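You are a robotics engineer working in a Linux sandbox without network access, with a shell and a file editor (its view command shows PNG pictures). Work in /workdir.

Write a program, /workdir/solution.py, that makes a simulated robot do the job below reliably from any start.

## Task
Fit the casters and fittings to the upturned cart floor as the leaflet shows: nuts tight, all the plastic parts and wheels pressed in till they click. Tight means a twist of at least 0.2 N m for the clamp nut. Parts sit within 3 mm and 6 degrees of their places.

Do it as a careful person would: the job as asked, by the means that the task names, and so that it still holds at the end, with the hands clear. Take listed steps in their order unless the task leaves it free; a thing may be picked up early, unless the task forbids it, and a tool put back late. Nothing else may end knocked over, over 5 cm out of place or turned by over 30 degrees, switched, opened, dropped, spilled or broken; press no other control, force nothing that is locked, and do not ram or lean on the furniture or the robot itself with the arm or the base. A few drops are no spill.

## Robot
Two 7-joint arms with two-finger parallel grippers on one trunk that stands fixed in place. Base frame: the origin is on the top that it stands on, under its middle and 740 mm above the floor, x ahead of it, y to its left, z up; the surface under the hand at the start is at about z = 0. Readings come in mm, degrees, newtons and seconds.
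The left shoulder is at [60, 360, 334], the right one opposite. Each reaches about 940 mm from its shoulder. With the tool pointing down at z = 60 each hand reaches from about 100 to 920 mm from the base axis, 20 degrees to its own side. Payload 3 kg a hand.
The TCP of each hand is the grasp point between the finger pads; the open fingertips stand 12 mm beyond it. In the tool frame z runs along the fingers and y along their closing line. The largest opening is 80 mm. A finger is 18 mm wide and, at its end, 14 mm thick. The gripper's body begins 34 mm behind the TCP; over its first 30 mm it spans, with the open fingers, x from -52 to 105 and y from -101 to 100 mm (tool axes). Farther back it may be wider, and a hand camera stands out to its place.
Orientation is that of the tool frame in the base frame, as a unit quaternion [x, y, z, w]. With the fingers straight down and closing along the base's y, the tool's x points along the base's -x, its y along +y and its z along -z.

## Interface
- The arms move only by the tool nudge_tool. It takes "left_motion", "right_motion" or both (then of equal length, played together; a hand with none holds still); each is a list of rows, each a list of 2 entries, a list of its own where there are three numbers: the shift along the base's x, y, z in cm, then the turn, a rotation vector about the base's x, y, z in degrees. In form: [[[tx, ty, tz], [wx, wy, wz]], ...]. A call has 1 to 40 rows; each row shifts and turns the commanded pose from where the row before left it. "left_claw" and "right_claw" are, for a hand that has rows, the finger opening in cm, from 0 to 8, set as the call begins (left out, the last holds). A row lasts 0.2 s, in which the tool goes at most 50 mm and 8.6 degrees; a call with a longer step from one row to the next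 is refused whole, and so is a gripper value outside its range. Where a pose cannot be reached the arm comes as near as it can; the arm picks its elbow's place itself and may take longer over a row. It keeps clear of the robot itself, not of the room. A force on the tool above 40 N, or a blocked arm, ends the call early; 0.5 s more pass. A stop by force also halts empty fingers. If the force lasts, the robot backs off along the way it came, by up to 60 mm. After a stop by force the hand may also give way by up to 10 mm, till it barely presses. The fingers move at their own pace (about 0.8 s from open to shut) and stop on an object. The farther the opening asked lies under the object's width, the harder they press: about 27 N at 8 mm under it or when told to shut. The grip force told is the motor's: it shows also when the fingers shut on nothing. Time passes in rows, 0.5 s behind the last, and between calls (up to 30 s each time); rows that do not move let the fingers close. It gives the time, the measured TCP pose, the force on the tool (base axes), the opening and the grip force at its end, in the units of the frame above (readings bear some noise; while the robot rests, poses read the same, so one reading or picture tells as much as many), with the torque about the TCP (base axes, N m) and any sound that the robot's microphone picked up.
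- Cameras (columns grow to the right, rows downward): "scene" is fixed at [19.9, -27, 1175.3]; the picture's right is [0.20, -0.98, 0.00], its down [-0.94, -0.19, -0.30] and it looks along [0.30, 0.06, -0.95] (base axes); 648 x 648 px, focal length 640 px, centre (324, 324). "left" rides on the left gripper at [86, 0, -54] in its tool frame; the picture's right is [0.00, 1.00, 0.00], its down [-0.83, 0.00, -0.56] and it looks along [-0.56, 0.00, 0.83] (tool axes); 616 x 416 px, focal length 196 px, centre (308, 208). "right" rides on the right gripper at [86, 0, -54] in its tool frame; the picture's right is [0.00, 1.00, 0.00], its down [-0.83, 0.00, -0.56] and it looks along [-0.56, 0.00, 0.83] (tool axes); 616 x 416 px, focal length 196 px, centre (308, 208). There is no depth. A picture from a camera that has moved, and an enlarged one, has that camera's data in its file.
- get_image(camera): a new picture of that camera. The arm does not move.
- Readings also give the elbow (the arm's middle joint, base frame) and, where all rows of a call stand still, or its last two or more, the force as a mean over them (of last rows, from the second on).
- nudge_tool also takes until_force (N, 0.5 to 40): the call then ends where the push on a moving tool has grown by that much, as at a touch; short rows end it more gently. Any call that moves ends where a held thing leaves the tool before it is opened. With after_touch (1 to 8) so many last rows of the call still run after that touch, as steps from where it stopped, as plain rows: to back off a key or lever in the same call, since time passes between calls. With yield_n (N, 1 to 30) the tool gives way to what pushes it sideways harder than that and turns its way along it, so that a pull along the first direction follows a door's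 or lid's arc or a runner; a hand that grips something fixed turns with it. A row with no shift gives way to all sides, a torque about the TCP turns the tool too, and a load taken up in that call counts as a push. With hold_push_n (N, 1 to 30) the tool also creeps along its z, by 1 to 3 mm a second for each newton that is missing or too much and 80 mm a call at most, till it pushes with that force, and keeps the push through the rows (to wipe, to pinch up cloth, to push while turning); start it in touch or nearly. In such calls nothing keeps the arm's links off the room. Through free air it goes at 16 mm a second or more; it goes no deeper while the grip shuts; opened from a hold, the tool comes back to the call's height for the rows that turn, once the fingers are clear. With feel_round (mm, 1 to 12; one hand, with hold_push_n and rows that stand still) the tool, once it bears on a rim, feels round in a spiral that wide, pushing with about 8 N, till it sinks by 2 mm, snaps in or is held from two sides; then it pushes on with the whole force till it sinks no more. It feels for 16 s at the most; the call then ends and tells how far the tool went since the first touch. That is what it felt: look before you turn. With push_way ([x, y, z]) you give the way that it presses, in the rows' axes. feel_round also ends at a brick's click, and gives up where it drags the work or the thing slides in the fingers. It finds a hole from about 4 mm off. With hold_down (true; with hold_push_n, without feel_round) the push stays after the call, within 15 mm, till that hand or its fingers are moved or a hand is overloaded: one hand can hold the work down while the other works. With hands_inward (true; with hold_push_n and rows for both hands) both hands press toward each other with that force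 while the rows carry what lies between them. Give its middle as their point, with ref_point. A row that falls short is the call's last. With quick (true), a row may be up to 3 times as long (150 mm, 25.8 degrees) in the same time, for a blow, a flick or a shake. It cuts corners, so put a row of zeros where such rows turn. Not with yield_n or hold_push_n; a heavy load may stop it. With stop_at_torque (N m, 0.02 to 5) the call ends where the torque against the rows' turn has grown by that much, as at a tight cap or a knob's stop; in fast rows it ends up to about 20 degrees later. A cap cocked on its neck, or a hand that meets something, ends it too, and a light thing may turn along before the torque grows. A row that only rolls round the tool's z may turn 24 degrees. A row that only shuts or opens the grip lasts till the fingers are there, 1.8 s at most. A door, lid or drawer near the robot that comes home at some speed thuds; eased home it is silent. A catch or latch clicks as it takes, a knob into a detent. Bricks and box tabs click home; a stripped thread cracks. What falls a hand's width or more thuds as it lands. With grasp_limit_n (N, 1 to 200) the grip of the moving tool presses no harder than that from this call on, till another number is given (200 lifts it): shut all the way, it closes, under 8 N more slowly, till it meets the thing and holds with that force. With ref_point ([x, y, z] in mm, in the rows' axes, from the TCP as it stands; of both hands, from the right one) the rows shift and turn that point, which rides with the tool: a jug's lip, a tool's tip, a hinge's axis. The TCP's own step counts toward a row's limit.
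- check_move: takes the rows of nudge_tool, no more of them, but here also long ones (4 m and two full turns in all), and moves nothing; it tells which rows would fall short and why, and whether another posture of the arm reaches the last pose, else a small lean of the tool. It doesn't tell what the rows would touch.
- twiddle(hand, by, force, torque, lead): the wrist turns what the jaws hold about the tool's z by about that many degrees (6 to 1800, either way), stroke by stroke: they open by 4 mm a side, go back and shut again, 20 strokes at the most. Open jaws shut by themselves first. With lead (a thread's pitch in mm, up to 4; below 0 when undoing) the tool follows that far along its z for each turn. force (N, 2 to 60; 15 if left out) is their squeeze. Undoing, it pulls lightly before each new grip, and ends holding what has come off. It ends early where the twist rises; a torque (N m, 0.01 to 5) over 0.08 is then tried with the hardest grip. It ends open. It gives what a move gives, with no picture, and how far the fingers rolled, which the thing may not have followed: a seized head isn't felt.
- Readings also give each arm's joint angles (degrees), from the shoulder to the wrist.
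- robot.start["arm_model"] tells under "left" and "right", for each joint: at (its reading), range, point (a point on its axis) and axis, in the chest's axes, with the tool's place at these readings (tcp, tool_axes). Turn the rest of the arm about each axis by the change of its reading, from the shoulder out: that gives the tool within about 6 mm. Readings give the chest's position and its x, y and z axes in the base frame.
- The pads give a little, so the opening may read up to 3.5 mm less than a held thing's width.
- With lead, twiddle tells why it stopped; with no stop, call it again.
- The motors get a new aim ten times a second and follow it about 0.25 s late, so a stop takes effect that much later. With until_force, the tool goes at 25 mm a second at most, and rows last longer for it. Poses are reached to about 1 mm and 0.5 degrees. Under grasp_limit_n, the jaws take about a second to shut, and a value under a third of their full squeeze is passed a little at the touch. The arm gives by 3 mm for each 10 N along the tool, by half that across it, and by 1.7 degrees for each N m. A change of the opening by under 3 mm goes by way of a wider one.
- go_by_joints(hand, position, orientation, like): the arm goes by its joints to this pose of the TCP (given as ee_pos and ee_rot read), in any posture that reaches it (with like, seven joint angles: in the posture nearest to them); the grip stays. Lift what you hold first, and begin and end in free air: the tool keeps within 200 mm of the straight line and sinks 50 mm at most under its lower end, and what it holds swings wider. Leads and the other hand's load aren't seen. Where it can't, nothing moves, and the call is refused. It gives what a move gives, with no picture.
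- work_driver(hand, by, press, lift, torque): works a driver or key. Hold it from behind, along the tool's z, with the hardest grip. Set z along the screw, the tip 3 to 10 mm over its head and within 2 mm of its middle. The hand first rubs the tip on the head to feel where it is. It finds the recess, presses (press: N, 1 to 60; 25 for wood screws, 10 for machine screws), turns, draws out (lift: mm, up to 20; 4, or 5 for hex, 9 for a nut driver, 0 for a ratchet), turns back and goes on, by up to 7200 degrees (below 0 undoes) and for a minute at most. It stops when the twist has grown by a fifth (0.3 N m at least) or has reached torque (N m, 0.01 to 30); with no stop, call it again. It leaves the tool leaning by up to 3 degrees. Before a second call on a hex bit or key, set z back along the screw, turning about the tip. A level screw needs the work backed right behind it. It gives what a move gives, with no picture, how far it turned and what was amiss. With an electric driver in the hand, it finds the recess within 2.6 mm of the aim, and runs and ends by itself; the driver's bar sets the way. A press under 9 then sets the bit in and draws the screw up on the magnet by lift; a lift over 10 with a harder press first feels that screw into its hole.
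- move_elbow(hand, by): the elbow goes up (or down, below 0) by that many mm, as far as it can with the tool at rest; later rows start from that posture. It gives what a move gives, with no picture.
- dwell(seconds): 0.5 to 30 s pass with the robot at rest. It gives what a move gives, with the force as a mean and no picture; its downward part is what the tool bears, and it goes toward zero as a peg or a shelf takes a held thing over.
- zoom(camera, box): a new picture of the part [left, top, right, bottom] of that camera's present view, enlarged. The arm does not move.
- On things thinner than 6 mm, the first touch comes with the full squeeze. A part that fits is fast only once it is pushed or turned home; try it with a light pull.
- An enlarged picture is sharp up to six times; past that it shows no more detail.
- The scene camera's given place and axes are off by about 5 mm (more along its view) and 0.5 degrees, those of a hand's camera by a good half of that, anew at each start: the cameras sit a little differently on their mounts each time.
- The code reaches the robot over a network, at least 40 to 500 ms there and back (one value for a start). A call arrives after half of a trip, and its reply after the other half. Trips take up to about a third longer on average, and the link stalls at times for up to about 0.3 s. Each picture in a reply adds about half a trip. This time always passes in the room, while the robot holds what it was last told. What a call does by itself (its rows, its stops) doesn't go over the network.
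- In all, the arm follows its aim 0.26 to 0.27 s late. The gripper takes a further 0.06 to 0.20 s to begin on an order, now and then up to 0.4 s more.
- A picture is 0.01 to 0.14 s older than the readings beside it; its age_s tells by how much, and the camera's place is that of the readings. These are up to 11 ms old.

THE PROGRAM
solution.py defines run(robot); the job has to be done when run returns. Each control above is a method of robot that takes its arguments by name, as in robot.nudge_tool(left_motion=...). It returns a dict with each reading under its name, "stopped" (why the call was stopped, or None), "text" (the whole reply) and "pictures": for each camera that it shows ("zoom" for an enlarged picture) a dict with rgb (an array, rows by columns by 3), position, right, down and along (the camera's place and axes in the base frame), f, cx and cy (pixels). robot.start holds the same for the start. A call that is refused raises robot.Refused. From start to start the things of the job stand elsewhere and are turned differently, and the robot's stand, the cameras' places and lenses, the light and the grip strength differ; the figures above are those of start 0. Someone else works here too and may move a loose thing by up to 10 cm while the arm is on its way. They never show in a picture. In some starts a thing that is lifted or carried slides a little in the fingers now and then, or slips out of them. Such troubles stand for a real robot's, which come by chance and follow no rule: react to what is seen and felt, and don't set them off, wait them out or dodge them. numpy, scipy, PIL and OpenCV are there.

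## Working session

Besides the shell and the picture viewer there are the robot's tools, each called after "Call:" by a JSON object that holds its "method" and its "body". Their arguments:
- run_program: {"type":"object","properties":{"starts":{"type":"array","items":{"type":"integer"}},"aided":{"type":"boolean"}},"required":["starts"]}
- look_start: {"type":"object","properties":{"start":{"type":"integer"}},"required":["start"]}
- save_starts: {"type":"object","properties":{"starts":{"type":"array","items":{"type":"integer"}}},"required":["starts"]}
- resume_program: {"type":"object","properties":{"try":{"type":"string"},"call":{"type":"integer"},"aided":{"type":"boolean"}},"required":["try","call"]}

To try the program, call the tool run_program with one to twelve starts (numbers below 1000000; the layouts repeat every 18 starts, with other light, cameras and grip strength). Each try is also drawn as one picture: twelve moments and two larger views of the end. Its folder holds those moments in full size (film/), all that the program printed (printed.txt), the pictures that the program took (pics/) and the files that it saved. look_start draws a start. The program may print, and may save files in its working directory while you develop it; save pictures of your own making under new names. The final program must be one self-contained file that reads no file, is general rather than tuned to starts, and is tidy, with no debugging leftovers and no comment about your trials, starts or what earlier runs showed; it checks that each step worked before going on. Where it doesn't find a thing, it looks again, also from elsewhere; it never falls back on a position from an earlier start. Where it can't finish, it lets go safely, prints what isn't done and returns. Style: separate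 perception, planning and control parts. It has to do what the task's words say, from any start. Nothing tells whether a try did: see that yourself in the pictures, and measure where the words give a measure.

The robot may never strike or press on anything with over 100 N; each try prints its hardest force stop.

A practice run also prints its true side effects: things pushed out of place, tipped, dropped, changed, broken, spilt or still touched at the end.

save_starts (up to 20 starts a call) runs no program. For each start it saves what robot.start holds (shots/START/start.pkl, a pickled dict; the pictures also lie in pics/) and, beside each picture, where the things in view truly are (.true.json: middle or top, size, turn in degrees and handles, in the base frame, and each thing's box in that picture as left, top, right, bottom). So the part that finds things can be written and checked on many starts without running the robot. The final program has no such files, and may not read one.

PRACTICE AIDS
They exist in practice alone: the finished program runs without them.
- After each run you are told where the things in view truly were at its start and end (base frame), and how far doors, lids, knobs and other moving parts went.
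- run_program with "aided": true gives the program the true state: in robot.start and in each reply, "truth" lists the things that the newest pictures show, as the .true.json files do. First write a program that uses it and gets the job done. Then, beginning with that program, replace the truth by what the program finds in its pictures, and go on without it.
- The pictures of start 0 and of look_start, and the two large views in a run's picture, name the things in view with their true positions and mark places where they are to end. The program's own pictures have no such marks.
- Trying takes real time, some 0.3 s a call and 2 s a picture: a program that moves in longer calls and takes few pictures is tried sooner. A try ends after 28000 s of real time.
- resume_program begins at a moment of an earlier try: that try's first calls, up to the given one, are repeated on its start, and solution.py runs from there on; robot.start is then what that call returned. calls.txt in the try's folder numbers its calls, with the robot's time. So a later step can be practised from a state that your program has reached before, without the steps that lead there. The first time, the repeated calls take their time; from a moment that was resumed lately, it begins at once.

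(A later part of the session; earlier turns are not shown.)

```bash
cd /workdir && cat src/20_vision.py
```

```text
# ======================================================================================================
# Perception
# ======================================================================================================

CAMERA_IN_TOOL = np.array([[0.0, -0.8269, -0.5624, 85.8], [1.0, 0.0, 0.0, 0.0],
                           [0.0, -0.5624, 0.8269, -53.5], [0.0, 0.0, 0.0, 1.0]])

PLAN_STEP = 2.0
PLAN = np.stack(np.meshgrid(np.arange(-20, 800, PLAN_STEP), np.arange(-780, 780, PLAN_STEP), indexing="ij"), axis=-1)


class Mount:
    """How a hand camera sits: its small offset from the place that its pictures give."""

    def __init__(self):
        self.error = np.zeros(6)
        self.correction = np.eye(4)
        self.table_colour = np.array([-0.17, 0.0, 4.7])

    def set(self, error):
        self.error = np.array(error)
        self.correction = shift(*error[:3]) @ turn(*error[3:])


def ramp(values, zero, one):
    return np.clip((values - zero) / (one - zero), 0, 1)


def colour_classes(rgb, mount):
    """How well (0 to 1) each pixel suits each class of colour. The blue of the table serves as the reference."""
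    red, green, blue = cv2.split(np.log(cv2.GaussianBlur(rgb, (0, 0), 0.7).astype(np.float32) + 4))
    channels = [red - blue, green - (red + blue) / 2, (red + green + blue) / 3]
    blueish = (channels[0] < -0.04) & (np.abs(channels[1]) < 0.07) & (channels[2] > 4)
    if blueish.mean() > 0.04:
        mount.table_colour = np.array([np.median(channel[blueish][::7]) for channel in channels])
    warm, lime, light = (channel - np.float32(usual) for channel, usual in zip(channels, mount.table_colour))
    tinted, grey = ramp(warm, 0.07, 0.17), ramp(np.abs(lime), 0.11, 0.07)
    hue = lime / np.maximum(warm, 0.3)
    return {
        "table": (1 - tinted) * grey * ramp(light, 0.6, 0.45),
        "pale": np.maximum(tinted, ramp(light, 0.45, 0.6)) * grey * ramp(warm, 0.68, 0.55) * ramp(light, -0.55, -0.3),
        "black": tinted * ramp(light, -0.2, -0.5),
        "red": ramp(warm, 0.4, 0.6) * ramp(hue, -0.13, -0.19) * ramp(light, -1.3, -1.0),
        "brown": ramp(warm, 0.4, 0.62) * ramp(hue, -0.19, -0.13) * ramp(hue, 0.07, 0.03) * ramp(light, -1.1, -0.8),
        "wood": ramp(warm, 0.3, 0.45) * ramp(hue, 0.0, 0.05) * ramp(hue, 0.22, 0.17) * ramp(light, -1.0, -0.7),
        "yellow": ramp(warm, 0.6, 0.85) * ramp(hue, 0.15, 0.21)}


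class View:
    """A picture of a hand camera. Pixel coordinates count from the middle of the first pixel."""

    def __init__(self, picture, mount, opening):
        self.rgb = np.ascontiguousarray(picture["rgb"])
        self.mount, self.opening = mount, opening
        self.given = frame([picture[key] for key in ("right", "down", "along")], picture["position"])
        self.tool = self.given @ inv(CAMERA_IN_TOOL)
        self.f = picture["f"]
        self.centre = np.array([picture["cx"], picture["cy"]]) - 0.5
        self.size = np.array(self.rgb.shape[1::-1])
        self._slopes, self._edge_maps, self._outlines = {}, {}, {}

    @property
    def pose(self):
        return self.given @ self.mount.correction

    @cached_property
    def colours(self):
        return colour_classes(self.rgb, self.mount)

    def local(self, points):
        pose = self.pose
        return (points - pose[:3, 3]) @ pose[:3, :3]

    def project(self, points):
        local = self.local(points)
        return self.centre + self.f * local[..., :2] / np.maximum(local[..., 2:], 1.0)

    def scale(self, point):
        """Pixels per mm at a point."""
        return self.f / max(self.local(point)[2], 1.0)

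    def at_height(self, pixels, z):
        """Where the rays through the pixels reach the height z."""
        pose = self.pose
        rays = np.concatenate([(pixels - self.centre) / self.f, np.ones_like(pixels[..., :1])], axis=-1) @ pose[:3, :3].T
        return pose[:3, 3] + rays * (z - pose[2, 3]) / np.minimum(rays[..., 2:], -1e-3)

    def holds(self, pixels, border=0):
        return np.all((pixels >= border) & (pixels <= self.size - 1 - border), axis=-1)

    def hidden(self, points, triangles):
        """Which of the points lie behind one of the triangles."""
        eye = self.pose[:3, 3]
        a, b, c = np.moveaxis(triangles - eye, 1, 0)
        sides = np.stack([np.cross(b, c), np.cross(c, a), np.cross(a, b)])
        volume = np.sum(a * sides[0], axis=1)
        sides = (sides[:, volume < -1e-6] / volume[volume < -1e-6, None]).astype(np.float32)
        u, v, w = sides @ (points - eye).T.astype(np.float32)
        return np.any((u >= 0) & (v >= 0) & (w >= 0) & (u + v + w > 1.004), axis=0)

    def silhouette(self, triangles, grow=0):
        mask = np.zeros(self.rgb.shape[:2], np.uint8)
        local = self.local(triangles)
        facing = np.sum(np.cross(local[:, 0], local[:, 1]) * local[:, 2], axis=1) < 0
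        triangles = triangles[facing & (local[..., 2].min(axis=1) > 5)]
        for corners in np.clip(self.project(triangles) * 8, -1e5, 1e5).round().astype(np.int32):
            cv2.fillConvexPoly(mask, corners, 1, shift=3)
        return (cv2.dilate(mask, np.ones((2 * grow + 1,) * 2, np.uint8)) if grow else mask) > 0

    def outline(self, thing):
        key = thing.kind, thing.pose.tobytes()
        if key not in self._outlines:
            self._outlines[key] = self.silhouette(thing.triangles, grow=2)
        return self._outlines[key]

    def plan_homography(self, z):
        """From (column, row) of the plan at the height z to pixels."""
        pose = self.pose
        lens = np.array([[self.f, 0, self.centre[0]], [0, self.f, self.centre[1]], [0, 0, 1]])
        return lens @ pose[:3, :3].T @ np.c_[[0, PLAN_STEP, 0], [PLAN_STEP, 0, 0], np.r_[PLAN[0, 0], z] - pose[:3, 3]]

    def slopes(self, blur):
        """The gradient of the three colours, scaled so that a step reads alike at every blur."""
        blur = max(0.7, round(blur * 2) / 2)
        if blur not in self._slopes:
            smooth = cv2.GaussianBlur(np.sqrt(self.rgb.astype(np.float32) + 8), (0, 0), blur)
            self._slopes[blur] = [cv2.Sobel(smooth, -1, dx, 1 - dx) * np.hypot(blur, 0.8) / 8 for dx in (1, 0)]
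        return self._slopes[blur]

    def edge_strength(self, pixels, normals, blur):
        """0 to 1: how clearly an edge runs through each pixel, square to its normal."""
        pixels = pixels.astype(np.float32)
        gx, gy = (cv2.remap(slope, pixels, None, cv2.INTER_LINEAR) for slope in self.slopes(blur))
        across = norm(gx * normals[..., :1] + gy * normals[..., 1:], axis=-1)
        along = norm(gy * normals[..., :1] - gx * normals[..., 1:], axis=-1)
        strength = np.maximum(across - along, 0)
        return strength / (strength + 0.3)

    def edge_maps(self, tolerance):
        """For eight directions of the normal: the clearest edge within the tolerance (pixels) of each pixel."""
        tolerance = max(1, round(tolerance))
        if tolerance not in self._edge_maps:
            gx, gy = self.slopes(min(tolerance / 3, 2.0))
            xx, xy, yy = ((a * b).sum(axis=2) for a, b in ((gx, gx), (gx, gy), (gy, gy)))
            maps = []
            for angle in np.arange(8) * np.pi / 8:
                c, s = np.float32(np.cos(angle)), np.float32(np.sin(angle))
                across = np.abs(c * c * xx + 2 * c * s * xy + s * s * yy)
                strength = np.maximum(np.sqrt(across) - 1.5 * np.sqrt(np.abs(xx + yy - across)), 0)
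                maps.append(cv2.dilate(strength / (strength + 0.3), np.ones((2 * tolerance + 1,) * 2, np.uint8)))
            self._edge_maps[tolerance] = np.array(maps, np.float16)
        return self._edge_maps[tolerance]

    def sample(self, image, pixels, *layer):
        """The image's values at the pixels; 0 outside the picture."""
        column, row = np.moveaxis(np.clip(pixels + 0.5, 0, self.size - 1).astype(int), -1, 0)
        return image[(*layer, row, column)] * self.holds(pixels)

    @cached_property
    def hand(self):
        return np.concatenate([apply(self.tool, PALM)] + [
            apply(self.tool @ turn(z=angle) @ shift(y=self.opening / 2), FINGER) for angle in (0, 180)])

    @cached_property
    def hand_mask(self):
        mask = self.silhouette(self.hand, grow=round(2 * self.f / 100))
        mask[max(0, int(self.centre[1] + 0.76 * self.f)):] = True
        return mask


def visible_edges(view, shape, pose, screens=None, most=400):
    """The edge points of a shape that a view shows, with their tangents, in the shape's own frame."""
    rays = shape.points - apply(inv(pose), view.pose[:3, 3])
    first, second = np.sum(rays * shape.first, axis=1) < 0, np.sum(rays * shape.second, axis=1) < 0
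    index = np.flatnonzero((first != second) | (shape.sharp & first))
    index = index[view.holds(view.project(apply(pose, shape.points[index])), 3)]
    if len(index) > most:
        index = index[np.linspace(0, len(index) - 1, most).astype(int)]
    triangles = apply(pose, shape.triangles)
    triangles = np.concatenate([triangles, view.hand] + ([] if screens is None else [screens]))
    index = index[~view.hidden(apply(pose, shape.points[index]), triangles)]
    return shape.points[index], shape.tangents[index]


def edge_pixels(view, pose, points, tangents):
    pixels = view.project(apply(pose, points))
    direction = unit(view.project(apply(pose, points + 0.2 * tangents)) - pixels)
    return pixels, direction[:, ::-1] * [-1, 1]


def match_edges(view, pixels, normals, reach):
    """For each model edge point, the way (pixels) along its normal to the picture's edge, and a weight."""
    offsets = np.linspace(-reach, reach, 21)
    strength = view.edge_strength(pixels[:, None] + offsets[:, None] * normals[:, None], normals[:, None], reach / 5)
    left, middle, right = strength[:, :-2], strength[:, 1:-1], strength[:, 2:]
    peaks = np.where((middle > left) & (middle >= right), middle, 0) * np.exp(-1.2 * (offsets[1:-1] / reach) ** 2)
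    best = np.arange(len(pixels)), peaks.argmax(axis=1)
    fraction = (left[best] - right[best]) / np.minimum(2 * (left[best] + right[best] - 2 * middle[best]), -1e-6)
    return offsets[1:-1][best[1]] + np.clip(fraction, -0.5, 0.5) * reach / 10, np.where(peaks[best] > 0, middle[best], 0)


def align(sights, spread, reaches, screens=None, most=400):
    """The parameters x for which the model edges lie on the pictures' edges.

    sights(x) lists (view, shape, pose), spread gives the usual size of each parameter, and reaches the
    distances (mm) over which edges are sought, one for each round.
    """
    x, spread = np.zeros(len(spread)), np.asarray(spread, float) + 1e-6
    for reach in reaches:
        matches = {}
        for number, (view, shape, pose) in enumerate(sights(x)):
            points, tangents = visible_edges(view, shape, pose, screens, most)
            if len(points) >= 8:
                pixels, normals = edge_pixels(view, pose, points, tangents)
                width = max(2.0, reach * view.scale(apply(pose, points.mean(axis=0))))
                way, weight = match_edges(view, pixels, normals, width)
                matches[number] = points, normals / width, pixels + way[:, None] * normals, weight
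        if not matches:
            break

        def misses(values):
            seen = sights(values)
            return np.concatenate([np.sum((seen[number][0].project(apply(seen[number][2], points)) - found) * normals, axis=1)
                                   for number, (points, normals, found, _) in matches.items()])

        miss = misses(x)
        jacobian = np.stack([(misses(x + step) - miss) / 0.01 for step in np.eye(len(x)) * 0.01], axis=1)
        trust, step = np.concatenate([match[3] for match in matches.values()]) ** 2, np.zeros(len(x))
        for tolerance in (0.8, 0.5, 0.3, 0.2, 0.2):
            weighted = jacobian.T * trust / (1 + ((miss + jacobian @ step) / tolerance) ** 2) ** 2
            prior = 1 / (spread ** 2 + (x + step) ** 2 / 4)
            step = -np.linalg.solve(weighted @ jacobian + np.diag(prior), weighted @ miss + prior * x)
        x = x + step
    sights(x)
    return x


def plan_of(views, image_of, z):
    """The images of the views laid on the plan at the height z; the view from most nearly above counts most."""
    total, weights = 0, 1e-6
    for view in views:
        warp, eye = view.plan_homography(z), view.pose
        seen, image = (cv2.warpPerspective(image.astype(np.float32), warp, PLAN.shape[1::-1], flags=cv2.WARP_INVERSE_MAP | 1)
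                       for image in (~view.hand_mask, image_of(view)))
        ahead = (PLAN - eye[:2, 3]) @ eye[:2, 2] > eye[2, 3] * eye[2, 2]
        weight = seen * ahead * (np.sum((PLAN - eye[:2, 3]) ** 2, axis=2) / eye[2, 3] ** 2 + 1) ** -3
        total, weights = total + weight * image, weights + weight
    return (total / weights).astype(np.float32)


def table_region(views):
    """The cells of the plan that belong to this table; the things on the tables beside it are other people's."""
    blue = ndimage.binary_opening(plan_of(views, lambda view: view.colours["table"], 0) > 0.6, np.ones((7, 7)))
    labels, _ = ndimage.label(blue)
    sizes = np.bincount(labels.ravel())
    rows, columns = np.nonzero(blue & (sizes > 0.1 * sizes[1:].max(initial=0))[labels])
    region = np.zeros(PLAN.shape[:2], np.uint8)
    if len(rows):
        cv2.fillConvexPoly(region, cv2.convexHull(np.c_[columns, rows].astype(np.int32)), 1)
    return ndimage.binary_erosion(region, iterations=7)


class Search:
    """Looks for things of one kind in some views, leaving aside what the known things explain."""

    def __init__(self, views, kind, known):
        self.views, self.kind, self.known = views, kind, known
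        self._evidence = {}

    def evidence(self, view):
        """From -1 (another colour) over 0 (hidden or explained) to 1 (the kind's colour), for each pixel."""
        if view not in self._evidence:
            match = np.max([view.colours[colour] for colour in self.kind.colours], axis=0)
            evidence = match + np.max([match] + [view.colours[colour] for colour in self.kind.trim], axis=0) - 1
            for thing in self.known:
                area = view.outline(thing)
                theirs = np.max([view.colours[colour][area] for colour in thing.kind.colours + thing.kind.trim], axis=0)
                evidence[area] = match[area] = match[area] * ramp(theirs, 0.4, 0.1)
            self._evidence[view] = np.where(view.hand_mask, 0, evidence).astype(np.float32)
        return self._evidence[view]

    def screens(self, point):
        """The triangles of the known things that may hide something at a point."""
        near = [thing.triangles for thing in self.known
                if norm(thing.middle - point) < thing.kind.shape.radius + self.kind.shape.radius + 25]
        return np.concatenate(near) if near else None

    def has_room(self, pose):
        thing = Thing(self.kind, pose)
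        return not any(thing.overlaps(other) for other in self.known if other.kind not in (FLOOR, ARM_FOOT))

    def best_views(self, point, most=3):
        def worth(view):
            pixels = view.project(point + min(self.kind.shape.radius, 60) * 0.7 * circle(1, 0, sides=6))
            return view.sample(~view.hand_mask, pixels).mean() ** 2 * view.scale(point) * unit(view.pose[:3, 3] - point)[2]
        ranked = sorted(self.views, key=worth, reverse=True)[:most]
        return [view for view in ranked if worth(view) > 0.25 * worth(ranked[0])]

    def quality(self, views, pose, screens):
        """0 to 1: how well the edges and the colour in the views suit the thing at a pose."""
        shape, sums = self.kind.shape, np.zeros(5)
        for view in views:
            points, tangents = visible_edges(view, shape, pose, screens, 250)
            if len(points) < 8:
                continue
            scale = view.scale(apply(pose, shape.middle))
            pixels, normals = edge_pixels(view, pose, points, tangents)
            offsets = np.linspace(-1, 1, 3)[:, None] * max(0.6, 0.3 * scale)
            edges = view.edge_strength(pixels[:, None] + offsets * normals[:, None], normals[:, None], scale / 4).max(axis=1)
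            outline = view.silhouette(apply(pose, shape.triangles))
            border = cv2.dilate(outline.view(np.uint8), np.ones((3, 3)), iterations=int(3 + 2 * scale)) > cv2.dilate(
                outline.view(np.uint8), np.ones((3, 3)), iterations=2)
            inside, outside = self.evidence(view)[outline], self.evidence(view)[border]
            if len(inside) and len(outside):
                sums += len(points) * scale * np.array([1, edges.mean(), np.maximum(inside, 0).mean(),
                                                        max(np.abs(inside).mean(), 0.5), np.maximum(outside, 0).mean()])
        _, edges, coloured, telling, spilt = sums / max(sums[0], 1e-9)
        return edges * (coloured / max(telling, 1e-9)) * (1 - 0.7 * spilt)

    def guesses(self, views, point, radius, heights, screens):
        """Rough poses near a point, the best one for each way of lying, height and heading."""
        shape = self.kind.shape
        step = max(2.0, radius / 7)
        grid = np.arange(-radius, radius + 0.1, step)
        offsets = np.array([(x, y) for x in grid for y in grid if np.hypot(x, y) <= radius + 0.1])
        skin_points = shape.skin[np.linspace(0, len(shape.skin) - 1, 50).astype(int)]
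        for number, rest in enumerate(self.kind.rests):
            yaw_step = np.clip(np.degrees(2 * step / shape.radius), 3, 15)
            for z, yaw in itertools.product(heights, np.arange(0, self.kind.period(rest), yaw_step)
                                            if self.kind.period(rest) > 15 else [0]):
                pose = shift(point[0], point[1], z) @ turn(z=yaw) @ rest
                edge_sum, colour_sum, count = 0, 0, 0
                for view in views:
                    points, tangents = visible_edges(view, shape, pose, screens, 110)
                    if len(points) < 8:
                        continue
                    normals = edge_pixels(view, pose, points, tangents)[1]
                    spots = apply(pose, np.concatenate([points, skin_points]))
                    pixels = view.project(spots)
                    pixels = pixels + np.tensordot(offsets, [view.project(spots + axis) - pixels for axis in np.eye(3)[:2]], 1)
                    direction = np.round(np.arctan2(normals[:, 1], normals[:, 0]) * 8 / np.pi).astype(int) % 8
                    maps = view.edge_maps(0.6 * step * view.scale(np.r_[point[:2], 15]))
                    edge_sum += view.sample(maps, pixels[:, :len(points)], direction).sum(axis=1, dtype=float)
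                    colour_sum += view.sample(self.evidence(view), pixels[:, len(points):]).mean(axis=1) * len(points)
                    count += len(points)
                if count:
                    scores = edge_sum / count * (1 + colour_sum / count)
                    yield scores.max(), number, shift(*offsets[scores.argmax()]) @ pose

    def refine(self, views, pose, screens, reach=3.0, rise=0.0):
        shape = self.kind.shape
        middle = apply(pose, shape.middle)
        reaches = np.geomspace(reach, max(0.6, min(reach, 2 / views[0].scale(middle))), 4)
        step = align(lambda x: [(view, shape, moved(pose, np.r_[x[:3], 0, 0, x[3]], middle)) for view in views],
                     [reach, reach, rise, 5], reaches, screens, 250)
        return moved(pose, np.r_[step[:3], 0, 0, step[3]], middle)

    def near(self, point, radius, heights=(0.0,)):
        """(quality, pose) of the best fit whose middle lies about within a radius of a point."""
        point = np.r_[point[:2], heights[-1] + self.kind.shape.middle[2]]
        views, screens = self.best_views(point), self.screens(point)
        ranked = sorted(self.guesses(views[:2], point, radius, heights, screens), key=lambda guess: -guess[0])
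        fits, tried = [(0.0, None)], []
        for score, number, pose in ranked:
            alike = [other for way, other in tried if way == number]
            if score < 0.7 * ranked[0][0] or len(alike) >= 3 or any(
                    angle_between(pose[:2, :3].ravel(), other[:2, :3].ravel()) < 20 and abs(pose[2, 3] - other[2, 3]) < 1
                    for other in alike):
                continue
            tried.append((number, pose))
            pose = self.refine(views, pose, screens, max(3.0, radius / 5))
            if self.has_room(pose):
                fits.append((self.quality(views, pose, screens) * (0.95 if number else 1), pose))
        return max(fits, key=lambda fit: fit[0])

    def spots(self, most, region=None):
        """Places on the table whose colour suggests the kind, the likeliest first."""
        shape = self.kind.shape
        plans = [plan_of(self.views, self.evidence, z) for z in ((shape.middle[2], shape.middle[2] + 16) if shape.radius < 45 else (5,))]
        best = np.full(PLAN.shape[:2], -1, np.float32)
        half = int(shape.radius / PLAN_STEP) + 7
        rest = self.kind.rests[0]
        for yaw in np.arange(0, self.kind.period(rest), 15 if shape.radius < 100 else 5):
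            footprint = np.zeros((2 * half + 1,) * 2, np.uint8)
            for corners in apply(turn(z=yaw) @ rest, shape.triangles)[..., 1::-1] / PLAN_STEP + half:
                cv2.fillConvexPoly(footprint, corners.round().astype(np.int32), 1)
            border = cv2.dilate(footprint, np.ones((11, 11))) - cv2.dilate(footprint, np.ones((5, 5)))
            template = footprint / footprint.sum() - 0.5 * border / border.sum()
            for plan in plans:
                best = np.maximum(best, cv2.filter2D(plan, -1, template.astype(np.float32), borderType=cv2.BORDER_CONSTANT))
        if region is not None:
            best[~region] = -1
        spots = []
        while len(spots) < most and best.max() > 0.1:
            spots.append(PLAN[np.unravel_index(best.argmax(), best.shape)])
            best[norm(PLAN - spots[-1], axis=2) < min(shape.radius, 30) + 3] = -1
        return spots


def calibrate(views, floor):
    """Sets the mounts of both cameras from their views of the floor and of the fingers; gives the floor's true pose."""
    mounts = list(dict.fromkeys(view.mount for view in views))
    errors = [mount.error for mount in mounts]

    def sights(x):
        for number, (mount, error) in enumerate(zip(mounts, errors)):
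            mount.set(error + x[3 + 8 * number:9 + 8 * number])
        seen = [(view, FLOOR_FACE, moved(floor, np.r_[x[:2], 0, 0, 0, x[2]])) for view in views]
        for view, (number, side) in itertools.product(views, enumerate((1, -1))):
            play = x[9 + 8 * mounts.index(view.mount) + number]
            seen.append((view, STRIPE_MARKS[number], view.tool @ shift(y=side * view.opening / 2 + play)))
        return seen

    x = align(sights, [3, 3, 0.5] + [3, 3, 3, 0.3, 0.3, 0.3, 0.3, 0.3] * len(mounts), (6, 5, 4, 3, 2, 1.5, 1, 1))
    return moved(floor, np.r_[x[:2], 0, 0, 0, x[2]])


def supports(known, point):
    """The heights at which something may stand near a point."""
    heights = [0.0]
    for thing in known:
        local = apply(inv(thing.pose), np.r_[point[:2], 0])[:2]
        corners = thing.kind.shape.corners
        if thing.kind in (BLOCK, FLOOR) and np.all((local > corners[:, :2].min(axis=0)) & (local < corners[:, :2].max(axis=0))):
            heights = [8.0, 16.0] if thing.kind is BLOCK else [0.0, FLOOR_TOP]
    return heights


def find_station(views, region):
    """The floor and the other large things on the table."""
    known = [Thing(ARM_FOOT, shift(60, y)) for y in (360, -360)] + [Thing(POST_FOOT, shift())]
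    for kind, radius in ((FLOOR, 20), (LEAFLET, 42), (BLOCK, 20), (STRIPS, 20), (CARTON, 42)):
        search = Search(views, kind, known)
        fits = [search.near(spot, radius) for spot in search.spots(2, ndimage.binary_dilation(region, iterations=30))]
        quality, pose = max(fits, key=lambda fit: fit[0], default=(0, None))
        if quality > 0.35:
            known += [Thing(kind, pose)] + [Thing(BATTENS, pose)] * (kind is FLOOR)
    return known


def find_parts(views, known, kind, count, region):
    """Up to count more things of a kind, each with the quality of its fit."""
    if not count:
        return []
    search = Search(views, kind, known)
    fits = [search.near(spot, 20 if kind.shape.radius > 45 else 12, supports(known, spot)) for spot in search.spots(count + 5, region)]
    found = []
    for quality, pose in sorted(fits, key=lambda fit: -fit[0]):
        if quality > 0.05 and len(found) < count + 1:
            thing = Thing(kind, pose)
            if not any(thing.overlaps(other) or norm(thing.middle - other.middle) < 12 for _, other in found):
                found.append((quality, thing))
    return found


def find_in_hand(view, kind, expected):
    """(quality, pose in the tool's frame) of a held part. It can shift and swivel between the pads, but little else."""
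    def held(x):
        return view.tool @ moved(expected, x, np.zeros(3))
    step = align(lambda x: [(view, kind.shape, held(x))], [0.7, 0.5, 0.5, 0.3, 1.5, 0.5], (5, 4, 3, 2, 1.2, 0.8, 0.6, 0.6))
    return Search([view], kind, []).quality([view], held(step), None), inv(view.tool) @ held(step)
```

```bash
cd /workdir && cat src/30_planning.py
```

```text
# ======================================================================================================
# Planning
# ======================================================================================================

FINGER_POINTS, BODY_POINTS = surface(FINGER, 3.5), surface(HAND_BODY, 12)
PITCHES = (0, 10, -10, 20, -20, 30, -30, 40, -35, 50, 60, 70)
TALLEST_PART = 50.0
FITS = ((6.0, 4, 0), (3.5, 2, 5), (2.0, 1, 16))      # the play of each finger, the margin round it, the cost


def finger_points(opening, shut_to=None):
    """Points on both fingers, also where they sweep as they shut."""
    points = FINGER_POINTS + [0, opening / 2, 0]
    if shut_to is not None:
        points = np.r_[points, FINGER_POINTS[FINGER_POINTS[:, 1] < 1] + [0, shut_to / 2, 0]]
    return np.r_[points, points * [1, -1, 1]]


def between(start, end, shift_step, turn_step):
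    """Evenly spaced poses after start, up to end."""
    step = step_between(start, end)
    count = max(1, int(np.ceil(max(norm(step[:3]) / shift_step, norm(step[3:]) / turn_step))))
    return [moved(start, step * (number + 1) / count) for number in range(count)]


def traced(poses, shift_step, turn_step):
    return np.array([poses[0]] + [pose for start, end in zip(poses, poses[1:]) for pose in between(start, end, shift_step, turn_step)])


def thinned(poses):
    """As few of the poses as rows of full length allow."""
    steps = np.array([step_between(start, end) for start, end in zip(poses, poses[1:])])
    stride = max(1, int(1 / max(norm(steps[:, :3], axis=1).max() / 45, norm(steps[:, 3:], axis=1).max() / 8, 1e-3)))
    return poses[:0:-stride][::-1]


class Room:
    """A map of heights. What is clear of it can also come and go straight from above."""
    CORNER, SIZE = (-150, -950), (1100, 1900)

    def __init__(self, solids):
        triangles = np.concatenate(solids)
        heights = np.zeros(self.SIZE, np.float32)
        corners = ((triangles[..., :2] - self.CORNER)[..., ::-1] * 8).round().astype(np.int32)
        tops = triangles[..., 2].max(axis=1)
        for index in np.argsort(tops):
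            cv2.fillConvexPoly(heights, corners[index], float(tops[index]), shift=3)
        self._maps = {0: heights}

    def heights(self, points, margin):
        """The highest thing within a margin of each point."""
        if margin not in self._maps:
            square = round(0.41 * margin)
            self._maps[margin] = cv2.dilate(cv2.dilate(self._maps[0], np.ones((2 * square + 1,) * 2)),
                                            cv2.getStructuringElement(cv2.MORPH_CROSS, (3, 3)), iterations=margin - square)
        rows, columns = ((points[..., axis] + (0.5 - self.CORNER[axis])).astype(np.int32) for axis in (0, 1))
        return self._maps[margin].take(rows * self.SIZE[1] + columns, mode="clip")

    def clear(self, poses, points, margin, headroom):
        """Which of the poses keep all the points, given in the pose's frame, clear."""
        free = np.ones(len(poses), bool)
        poses, points = poses[:, :3].astype(np.float32), np.c_[points, np.ones(len(points))].astype(np.float32)
        for sample in (points[::32], points[::6], points):
            left = np.flatnonzero(free)
            for index in np.array_split(left, 1 + len(left) * len(sample) // 50000):
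                world = (poses[index] @ sample.T).swapaxes(1, 2)
                free[index] = np.all(world[..., 2] > self.heights(world, margin) + headroom, axis=1)
        return free


ROBOT_ROOM = Room([lathe([(radius, 1500), (0, 1500)], x, y) for x, y, radius in ((60, 360, 103.5), (60, -360, 103.5), (0, 0, 35.5))])


class Arm:
    """The kinematics of one arm. A posture is a row of seven joint angles."""
    EASY = np.array([0.0, 10.0, 0.0, 118.0, 0.0, 52.0, 0.0])

    def __init__(self, start, hand):
        model = start["arm_model"][hand]
        chest = frame(start["chest axes"], start["chest position"])
        self.at, (self.low, self.high) = np.array(model["at"]), np.array(model["range"], float).T
        self.axes, self.pivots = np.array(model["axis"]) @ chest[:3, :3].T, apply(chest, model["point"])
        self.tool = chest @ frame(model["tool_axes"], model["tcp"])
        self.twists = np.zeros((7, 4, 4))
        self.twists[:, :3, :3] = np.cross(np.eye(3), self.axes[:, None])
        self.twists[:, :3, 3] = np.cross(self.pivots, self.axes)

    def forward(self, postures):
        """The tool's pose, the joints' axes and the joints' pivots for each posture."""
        angles = np.radians(postures - self.at).T[..., None, None]
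        twists = self.twists[:, None]
        links = np.stack(list(itertools.accumulate(np.eye(4) + np.sin(angles) * twists + (1 - np.cos(angles)) * twists @ twists,
                                                   np.matmul)), axis=1)
        lines = links[..., :3, :3] @ np.stack([self.axes, self.pivots], axis=2)
        return links[:, -1] @ self.tool, lines[..., 0], lines[..., 1] + links[..., :3, 3]

    def solve(self, poses, seeds=None):
        """Postures with the elbow up that reach the poses, and the room (degrees) that each has to the nearest limit."""
        if seeds is None:
            seeds = np.tile(self.EASY, (len(poses), 1))
            bearing = heading((poses[:, :3, 3] - 200 * poses[:, :3, 2] - self.pivots[0]).T)
            seeds[:, 0] = bearing * np.sign(self.axes[0, 2])
            seeds[:, 6] = (heading(poses[:, :3, 1].T) - 90 - bearing) * np.sign(self.axes[6, 2])
        postures, middle = np.array(seeds, float), (self.low + self.high) / 2
        for _ in range(20):
            postures[:, :6] = np.clip(postures[:, :6], self.low[:6], self.high[:6])
            tools, axes, pivots = self.forward(postures)
            miss = np.c_[(poses - tools)[:, :3, 3] / 300, np.cross(tools[:, :3, :3], poses[:, :3, :3], axis=1).sum(axis=2) / 2][..., None]
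            jacobian = np.concatenate([np.cross(axes, tools[:, None, :3, 3] - pivots) / 300, axes], axis=2).swapaxes(1, 2)
            drift = np.radians(middle - postures)[..., None] * np.array([0, 0, 0.3, 0, 0.05, 0, 0])[:, None]
            step = drift + jacobian.swapaxes(1, 2) @ np.linalg.solve(jacobian @ jacobian.swapaxes(1, 2) + 1e-3 * np.eye(6),
                                                                     miss - jacobian @ drift)
            postures += np.degrees(step[..., 0] / np.maximum(1, np.abs(step).max(axis=1) / 0.35))
        postures[:, 6] = (postures[:, 6] - middle[6] + 180) % 360 + middle[6] - 180
        slack = np.minimum(postures - self.low, self.high - postures).min(axis=1)
        return postures, np.where(norm(miss[..., 0], axis=1) < 0.01, slack, -1)

    def clear(self, room, postures):
        """Which of the postures keep the forearm and the wrist clear."""
        tools, _, pivots = self.forward(postures)
        points = np.concatenate([np.linspace(pivots[:, 3], pivots[:, 5], 5, axis=1), apply(tools, [(0, 0, -207)])], axis=1)
        return np.all(points[..., 2] > room.heights(points, 75) + 70, axis=1)


def grips_on(thing, holds):
    """The tool poses that take a thing by the holds, and what each costs for being shallow or off balance."""
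    poses, costs = [np.zeros((0, 4, 4))], [np.zeros(0)]
    balance = apply(thing.pose, thing.kind.balance)
    for hold, side in itertools.product(holds, (1, -1)):
        axis = side * thing.pose[:3, :3] @ hold.axis
        if abs(axis[2]) > 0.25:
            continue
        patch, down = apply(thing.pose, hold.patch), unit(axis * axis[2] - UP)
        for pitch in PITCHES:
            tool = frame([np.cross(axis, down), axis, down], patch.mean(axis=0)) @ turn(y=pitch)
            local = apply(inv(tool), patch)
            sideways = np.arange(-5, 6) * 4.0
            offsets = np.array([(x, 0, local[:, 2].min() + depth - FINGER_TIP) for depth in np.arange(3, 22, 1.5)
                                for x in sideways[np.abs(sideways) < np.abs(local[:, 0]).max() + 4.5]])
            x, _, z = np.moveaxis(local - offsets[:, None], -1, 0)
            touched = (np.abs(x) < PAD_HALF_WIDTH - 1) & (z > PAD_ROOT) & (z < FINGER_TIP - 0.4)
            count = np.maximum(touched.sum(axis=1), 1)
            contact = touched @ patch / count[:, None]
            good = count >= 0.24 * count.max()
            cost = (hold.cost + 5 * (count.max() / count - 1) + 0.5 * np.abs((touched * x).sum(axis=1) / count)
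                    + 0.25 * norm((contact - balance)[:, :2], axis=1) + 0.02 * np.abs(offsets[:, 0]))
            tools = np.tile(tool, (len(offsets), 1, 1))
            tools[:, :3, 3] = apply(tool, offsets)
            poses.append(tools[good])
            costs.append(cost[good])
    return np.concatenate(poses), np.concatenate(costs)


def lean_of(poses):
    return np.degrees(np.arccos(np.clip(-poses[..., 2, 2], -1, 1)))


@dataclass
class Goal:
    """The poses at which a part may be let go, with what each costs."""
    poses: np.ndarray
    costs: np.ndarray
    lean: float = 75.0                               # the most that the hand may lean there
    exact: bool = False                              # rules out the rough holds


@dataclass
class Transfer:
    """How a part is taken from where it lies to a target."""
    cost: float
    hand: str
    grip: np.ndarray                                 # the tool in the part's frame
    width: float
    play: float                                      # of each finger as the part is taken
    way_out: list                                    # where the part goes, in its own frame, before it can be lifted
    target: np.ndarray
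    release_play: float


class Planner:
    def __init__(self, start):
        self.arms = {hand: Arm(start, hand) for hand in HANDS}
        self.region = np.ones(PLAN.shape[:2], bool)
        self.surroundings = []
        self.shunned = []                            # (hand, pose) that turned out not to work
        self._postures, self._room = {}, (None, None)

    def room(self, things):
        key = [(thing.kind, thing.pose.tobytes()) for thing in things]
        if key != self._room[0]:
            self._room = key, Room(self.surroundings + [thing.triangles for thing in things])
        return self._room[1]

    def reach_cost(self, hand, room, poses):
        """What it costs the arm to reach each pose from above; infinite where it can't."""
        if not len(poses):
            return np.zeros(0)
        keys = np.c_[poses[:, :3, 1:3].reshape(-1, 6) * 20, poses[:, :3, 3] / 25].round().astype(int)
        arm, keys = self.arms[hand], [(hand, key.tobytes()) for key in keys]
        new = {key: pose for key, pose in zip(keys, poses) if key not in self._postures}
        if new:
            postures, slack = arm.solve(np.array(list(new.values())))
            slack = np.minimum(slack, arm.solve(shift(z=70) @ np.array(list(new.values())), postures)[1])
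            self._postures.update(zip(new, np.c_[postures, slack]))
        solved = np.array([self._postures[key] for key in keys])
        postures, slack = solved[:, :7], solved[:, 7]
        costs = np.where((slack > 4) & arm.clear(room, postures),
                         0.02 * np.maximum(30 - slack, 0) ** 2 + 0.02 * np.abs(postures[:, [0, 2, 4]]).sum(axis=1), np.inf)
        for other in [pose for name, pose in self.shunned if name == hand]:
            costs[(norm(rotation_of(poses @ inv(other)), axis=1) < 18) & (norm((poses - other)[:, :3, 3], axis=1) < 40)] += 40
        return costs

    @staticmethod
    def body_clear(room, poses):
        free = room.clear(poses, BODY_POINTS, 7, 4)
        free[free] = ROBOT_ROOM.clear(poses[free], BODY_POINTS, 0, 0)
        return free

    def fit_cost(self, room, poses, width):
        """What it costs the hand to fit in at each pose, and the play that its fingers can have there."""
        costs, plays = np.full(len(poses), np.inf), np.zeros(len(poses))
        index = np.arange(len(poses))
        for number, (play, margin, cost) in enumerate(FITS[::-1]):
            index = index[room.clear(poses[index], finger_points(width + 2 * play, width), margin, 0.7 + margin / 2)]
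            if number == 0:
                index = index[self.body_clear(room, poses[index])]
            costs[index], plays[index] = cost + 0.15 * lean_of(poses[index]), play
        return costs, plays

    def ways_out(self, thing, others):
        """The ways (lists of poses) by which a part can come from under the floor; one empty way if it lies free."""
        floor = next(other for other in others if other.kind is FLOOR)
        plate, points = Room([floor.triangles]), surface(thing.kind.shape.triangles, 4)
        if thing.middle[2] > FLOOR_TOP + 5 or plate.clear(thing.pose[None], points, 1, -3)[0]:
            return [[]]
        below = Room([other.triangles for other in others if other is not floor])
        ways = [[shift(*(length * direction)) @ thing.pose] for length in (6, 12, 20, 30, 45, 60, 80, 110, 150)
                for direction in circle(1, 0)]
        hole = floor.pose[:3, 3]
        for side in (1, -1) if norm((thing.middle - hole)[:2]) < HOLE_RADIUS else ():
            reach = thing.kind.shape.corners[:, 1].max()
            end = shift(*(hole - thing.middle)[:2]) @ thing.pose @ shift(y=-side * (reach + 8))
            way = [shift(z=angle / 30) @ end @ turn(x=side * angle) @ shift(y=side * reach) for angle in range(0, 41, 8)]
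            ends = apply(way[-1], [(0, -reach, 1), (0, reach, 1)])
            ways.append(way + [shift(*(hole - ends.mean(axis=0))[:2]) @ way[-1]])

        def passes(way):
            world = apply(traced([thing.pose] + way, 4, 4), points)
            under = (world[..., 2] < FLOOR_UNDERSIDE + 0.5) | (world[..., 2] > plate.heights(world, 0) - 1)
            bumps = np.sum(~under | (world[..., 2] < below.heights(world, 1) - 2), axis=1)
            return bumps[-1] == 0 and bumps.max() <= bumps[0]
        ends_free = plate.clear(np.array([way[-1] for way in ways]), points, 3, -3)
        return list(itertools.islice((way for way, free in zip(ways, ends_free) if free and passes(way)), 4)) or [[]]

    def transfer(self, thing, others, goal, favoured=None, limit=np.inf):
        """The cheapest Transfer of a part to a goal, if there is one that costs less than the limit."""
        room, itself = self.room(others), Room([thing.triangles])
        ways, best = self.ways_out(thing, others), None
        holds = [hold for hold in thing.kind.holds if not (hold.rough and goal.exact)]
        for width in sorted({hold.width for hold in holds}):
            picks, costs = grips_on(thing, [hold for hold in holds if hold.width == width])
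            least = costs + 0.15 * lean_of(picks)
            for chunk in np.array_split(np.argsort(least), 1 + len(costs) // 500):
                if not len(chunk) or least[chunk[0]] > limit - 3:
                    break
                chunk = chunk[itself.clear(picks[chunk], finger_points(width + 12, width + 7), 1, 1)
                              & itself.clear(picks[chunk], BODY_POINTS, 7, 3)]
                for plan in self._pair(thing, room, picks[chunk], costs[chunk], width, ways, goal):
                    plan.cost += 2 * (plan.hand != favoured)
                    if plan.cost < limit:
                        best, limit = plan, plan.cost
        return best

    def _pair(self, thing, room, picks, costs, width, ways, goal):
        """For each hand, the best combination of one of the picks with one of the goal's poses."""
        fit, plays = self.fit_cost(room, picks, width)
        grips, way_numbers = inv(thing.pose) @ picks, np.full(len(picks), -1)
        for number, way in enumerate(ways):
            index = np.flatnonzero(np.isfinite(fit) & (way_numbers < 0))
            for pose in traced([thing.pose] + way, 6, 6)[1:]:
                tools = pose @ grips[index]
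                index = index[room.clear(tools, finger_points(width), 2, 0.7) & self.body_clear(room, tools)]
            way_numbers[index] = number
        for hand in HANDS:
            index = np.flatnonzero(way_numbers >= 0)
            pick_costs = costs[index] + fit[index] + 2 * way_numbers[index] + self.reach_cost(hand, room, picks[index])
            index, pick_costs = index[np.isfinite(pick_costs)], pick_costs[np.isfinite(pick_costs)]
            places = (goal.poses @ grips[index, None]).reshape(-1, 4, 4)
            totals = (pick_costs[:, None] + goal.costs).ravel()
            usable = np.flatnonzero((lean_of(places) < goal.lean) & (np.abs(places[:, 2, 1]) < 0.3))
            place_costs, release_plays = self.fit_cost(room, places[usable], width)
            place_costs[np.isfinite(place_costs)] += self.reach_cost(hand, room, places[usable][np.isfinite(place_costs)])
            if np.isfinite(place_costs).any():
                best = np.argmin(totals[usable] + place_costs)
                pick, target = index[usable[best] // len(goal.poses)], goal.poses[usable[best] % len(goal.poses)]
                yield Transfer(totals[usable[best]] + place_costs[best], hand, grips[pick], width, plays[pick],
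                               [inv(thing.pose) @ pose for pose in ways[way_numbers[pick]]], target, release_plays[best])

    def resting_places(self, thing, others, rest, away_from=None):
        """Poses in one way of lying, on the roomiest parts of the table near a part."""
        room, kind = self.room(others), thing.kind
        spare = ndimage.distance_transform_edt(self.region & (room.heights(PLAN, 2) < 1)) * PLAN_STEP
        worth = (np.minimum(spare, 110) - 0.03 * norm(PLAN - thing.middle[:2], axis=2)
                 - 0.3 * np.maximum(np.abs(PLAN[..., 0] - 450) - 130, 0))
        if away_from is not None:
            worth[norm(PLAN - away_from[:2], axis=2) < 250] = -np.inf
        poses = []
        for _ in range(6):
            spot = PLAN[np.unravel_index(worth.argmax(), worth.shape)]
            worth[norm(PLAN - spot, axis=2) < 70] = -np.inf
            period = kind.period(kind.rests[rest])
            poses += [shift(*spot) @ turn(z=yaw) @ kind.rests[rest] for yaw in range(0, period, 45)]
        return np.array(poses)[room.clear(np.array(poses), kind.shape.skin, 15, -1)]

    @staticmethod
    def set_down(kind, places):
        """The goal of leaving a part at one of the places. On its side it may be let go aslant and drop flat."""
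        poses, costs = [], []
        for number, place in enumerate(places):
            for yaw, slant in itertools.product((0, 15, -15), (0, 22, -22)) if kind.lie(place) else [(0, 0)]:
                pose = moved(place @ turn(x=slant), np.r_[0, 0, 0, 0, 0, yaw])
                pose[2, 3] -= apply(pose, kind.shape.corners)[:, 2].min()
                poses += list(pose @ kind.likes)
                costs += [0.3 * number + 0.3 * abs(slant)] * len(kind.likes)
        return Goal(np.array(poses), np.array(costs))

    def next_move(self, thing, others, goal, favoured=None):
        """(Transfer, whether it ends at the goal). Where the direct way is poor or shut, it leads to a stopover."""
        kind, goals = thing.kind, [goal]
        plan = self.transfer(thing, others, goal, favoured)
        if plan and plan.cost < 42:
            return plan, True
        limit, direct = plan.cost - 10 if plan else np.inf, plan
        for rest in (0, 2)[:1 + (kind.lie(thing.pose) > 0)]:
            good = list(itertools.islice((place for place in self.resting_places(thing, others, rest) if any(
                self.transfer(Thing(kind, place), others, each, limit=min(limit, 42)) for each in goals)), 4))
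            if good:
                goals.append(self.set_down(kind, good))
                plan = self.transfer(thing, others, goals[-1], favoured, limit + 10)
                if plan:
                    return plan, False
        return direct, True

    def move_aside(self, thing, others, away_from=None, favoured=None):
        """A Transfer that takes a part out of the way, or None."""
        for rest in sorted({0, thing.kind.lie(thing.pose)}):
            places = self.resting_places(thing, others, rest, away_from)
            plan = self.transfer(thing, others, self.set_down(thing.kind, places), favoured) if len(places) else None
            if plan:
                return plan
        return None

    def blockers(self, thing, others, goal):
        """The loose parts that have to go before a part can be moved on."""
        def possible(gone):
            return self.next_move(thing, [other for other in others if other not in gone], goal)[0]
        distances = {other: min(norm(other.middle - place) for place in (thing.middle, goal.poses[0, :3, 3]))
                     - other.kind.shape.radius for other in others if other.kind in PARTS and not other.fitted}
        gone = sorted((other for other in distances if distances[other] < 150), key=distances.get)
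        if not possible(gone):
            return []
        for other in gone[::-1]:
            if possible([each for each in gone if each is not other]):
                gone.remove(other)
        return gone

    def stance(self, things, poses, costs, opening, margin, hands=HANDS):
        """(hand, pose) for the cheapest of the poses that an empty hand can take, or None."""
        room = self.room(things)
        free = room.clear(poses, finger_points(opening), margin, margin / 2) & self.body_clear(room, poses)
        totals = np.array([costs[free] + self.reach_cost(hand, room, poses[free]) + 3 * number for number, hand in enumerate(hands)])
        if not np.isfinite(totals).any():
            return None
        hand, best = np.unravel_index(totals.argmin(), totals.shape)
        return hands[hand], poses[free][best]

    def routes(self, hand, things, posture, start, goal, points):
        """Ways from start to goal, the lowest first: (poses of the level part, posture at its end)."""
        arm, room = self.arms[hand], self.room(things)
        points, seeds = np.r_[points, BODY_POINTS], np.array([posture, arm.solve(goal[None])[0][0]])
        for level in (0, 70, 85, 100, 115, 135, 170, 220, 280, 350, 420):
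            ends = np.array([shift(z=max(level - pose[2, 3], 0)) @ pose for pose in (start, goal)])
            postures, slack = arm.solve(ends, seeds)
            postures = np.linspace(*postures, 25)
            poses = arm.forward(postures)[0]
            poses[:, 2, 3] = np.linspace(*ends[:, 2, 3], 25)
            poses[[0, -1]] = ends
            high = norm(ends[0, :2, 3] - ends[1, :2, 3]) < 40 or apply(poses, points)[..., 2].min() > TALLEST_PART + 5
            if slack[1] > 0 and high and (room.clear(poses, points, 12, 10) & arm.clear(room, postures)).all():
                yield poses, postures[-1]
```

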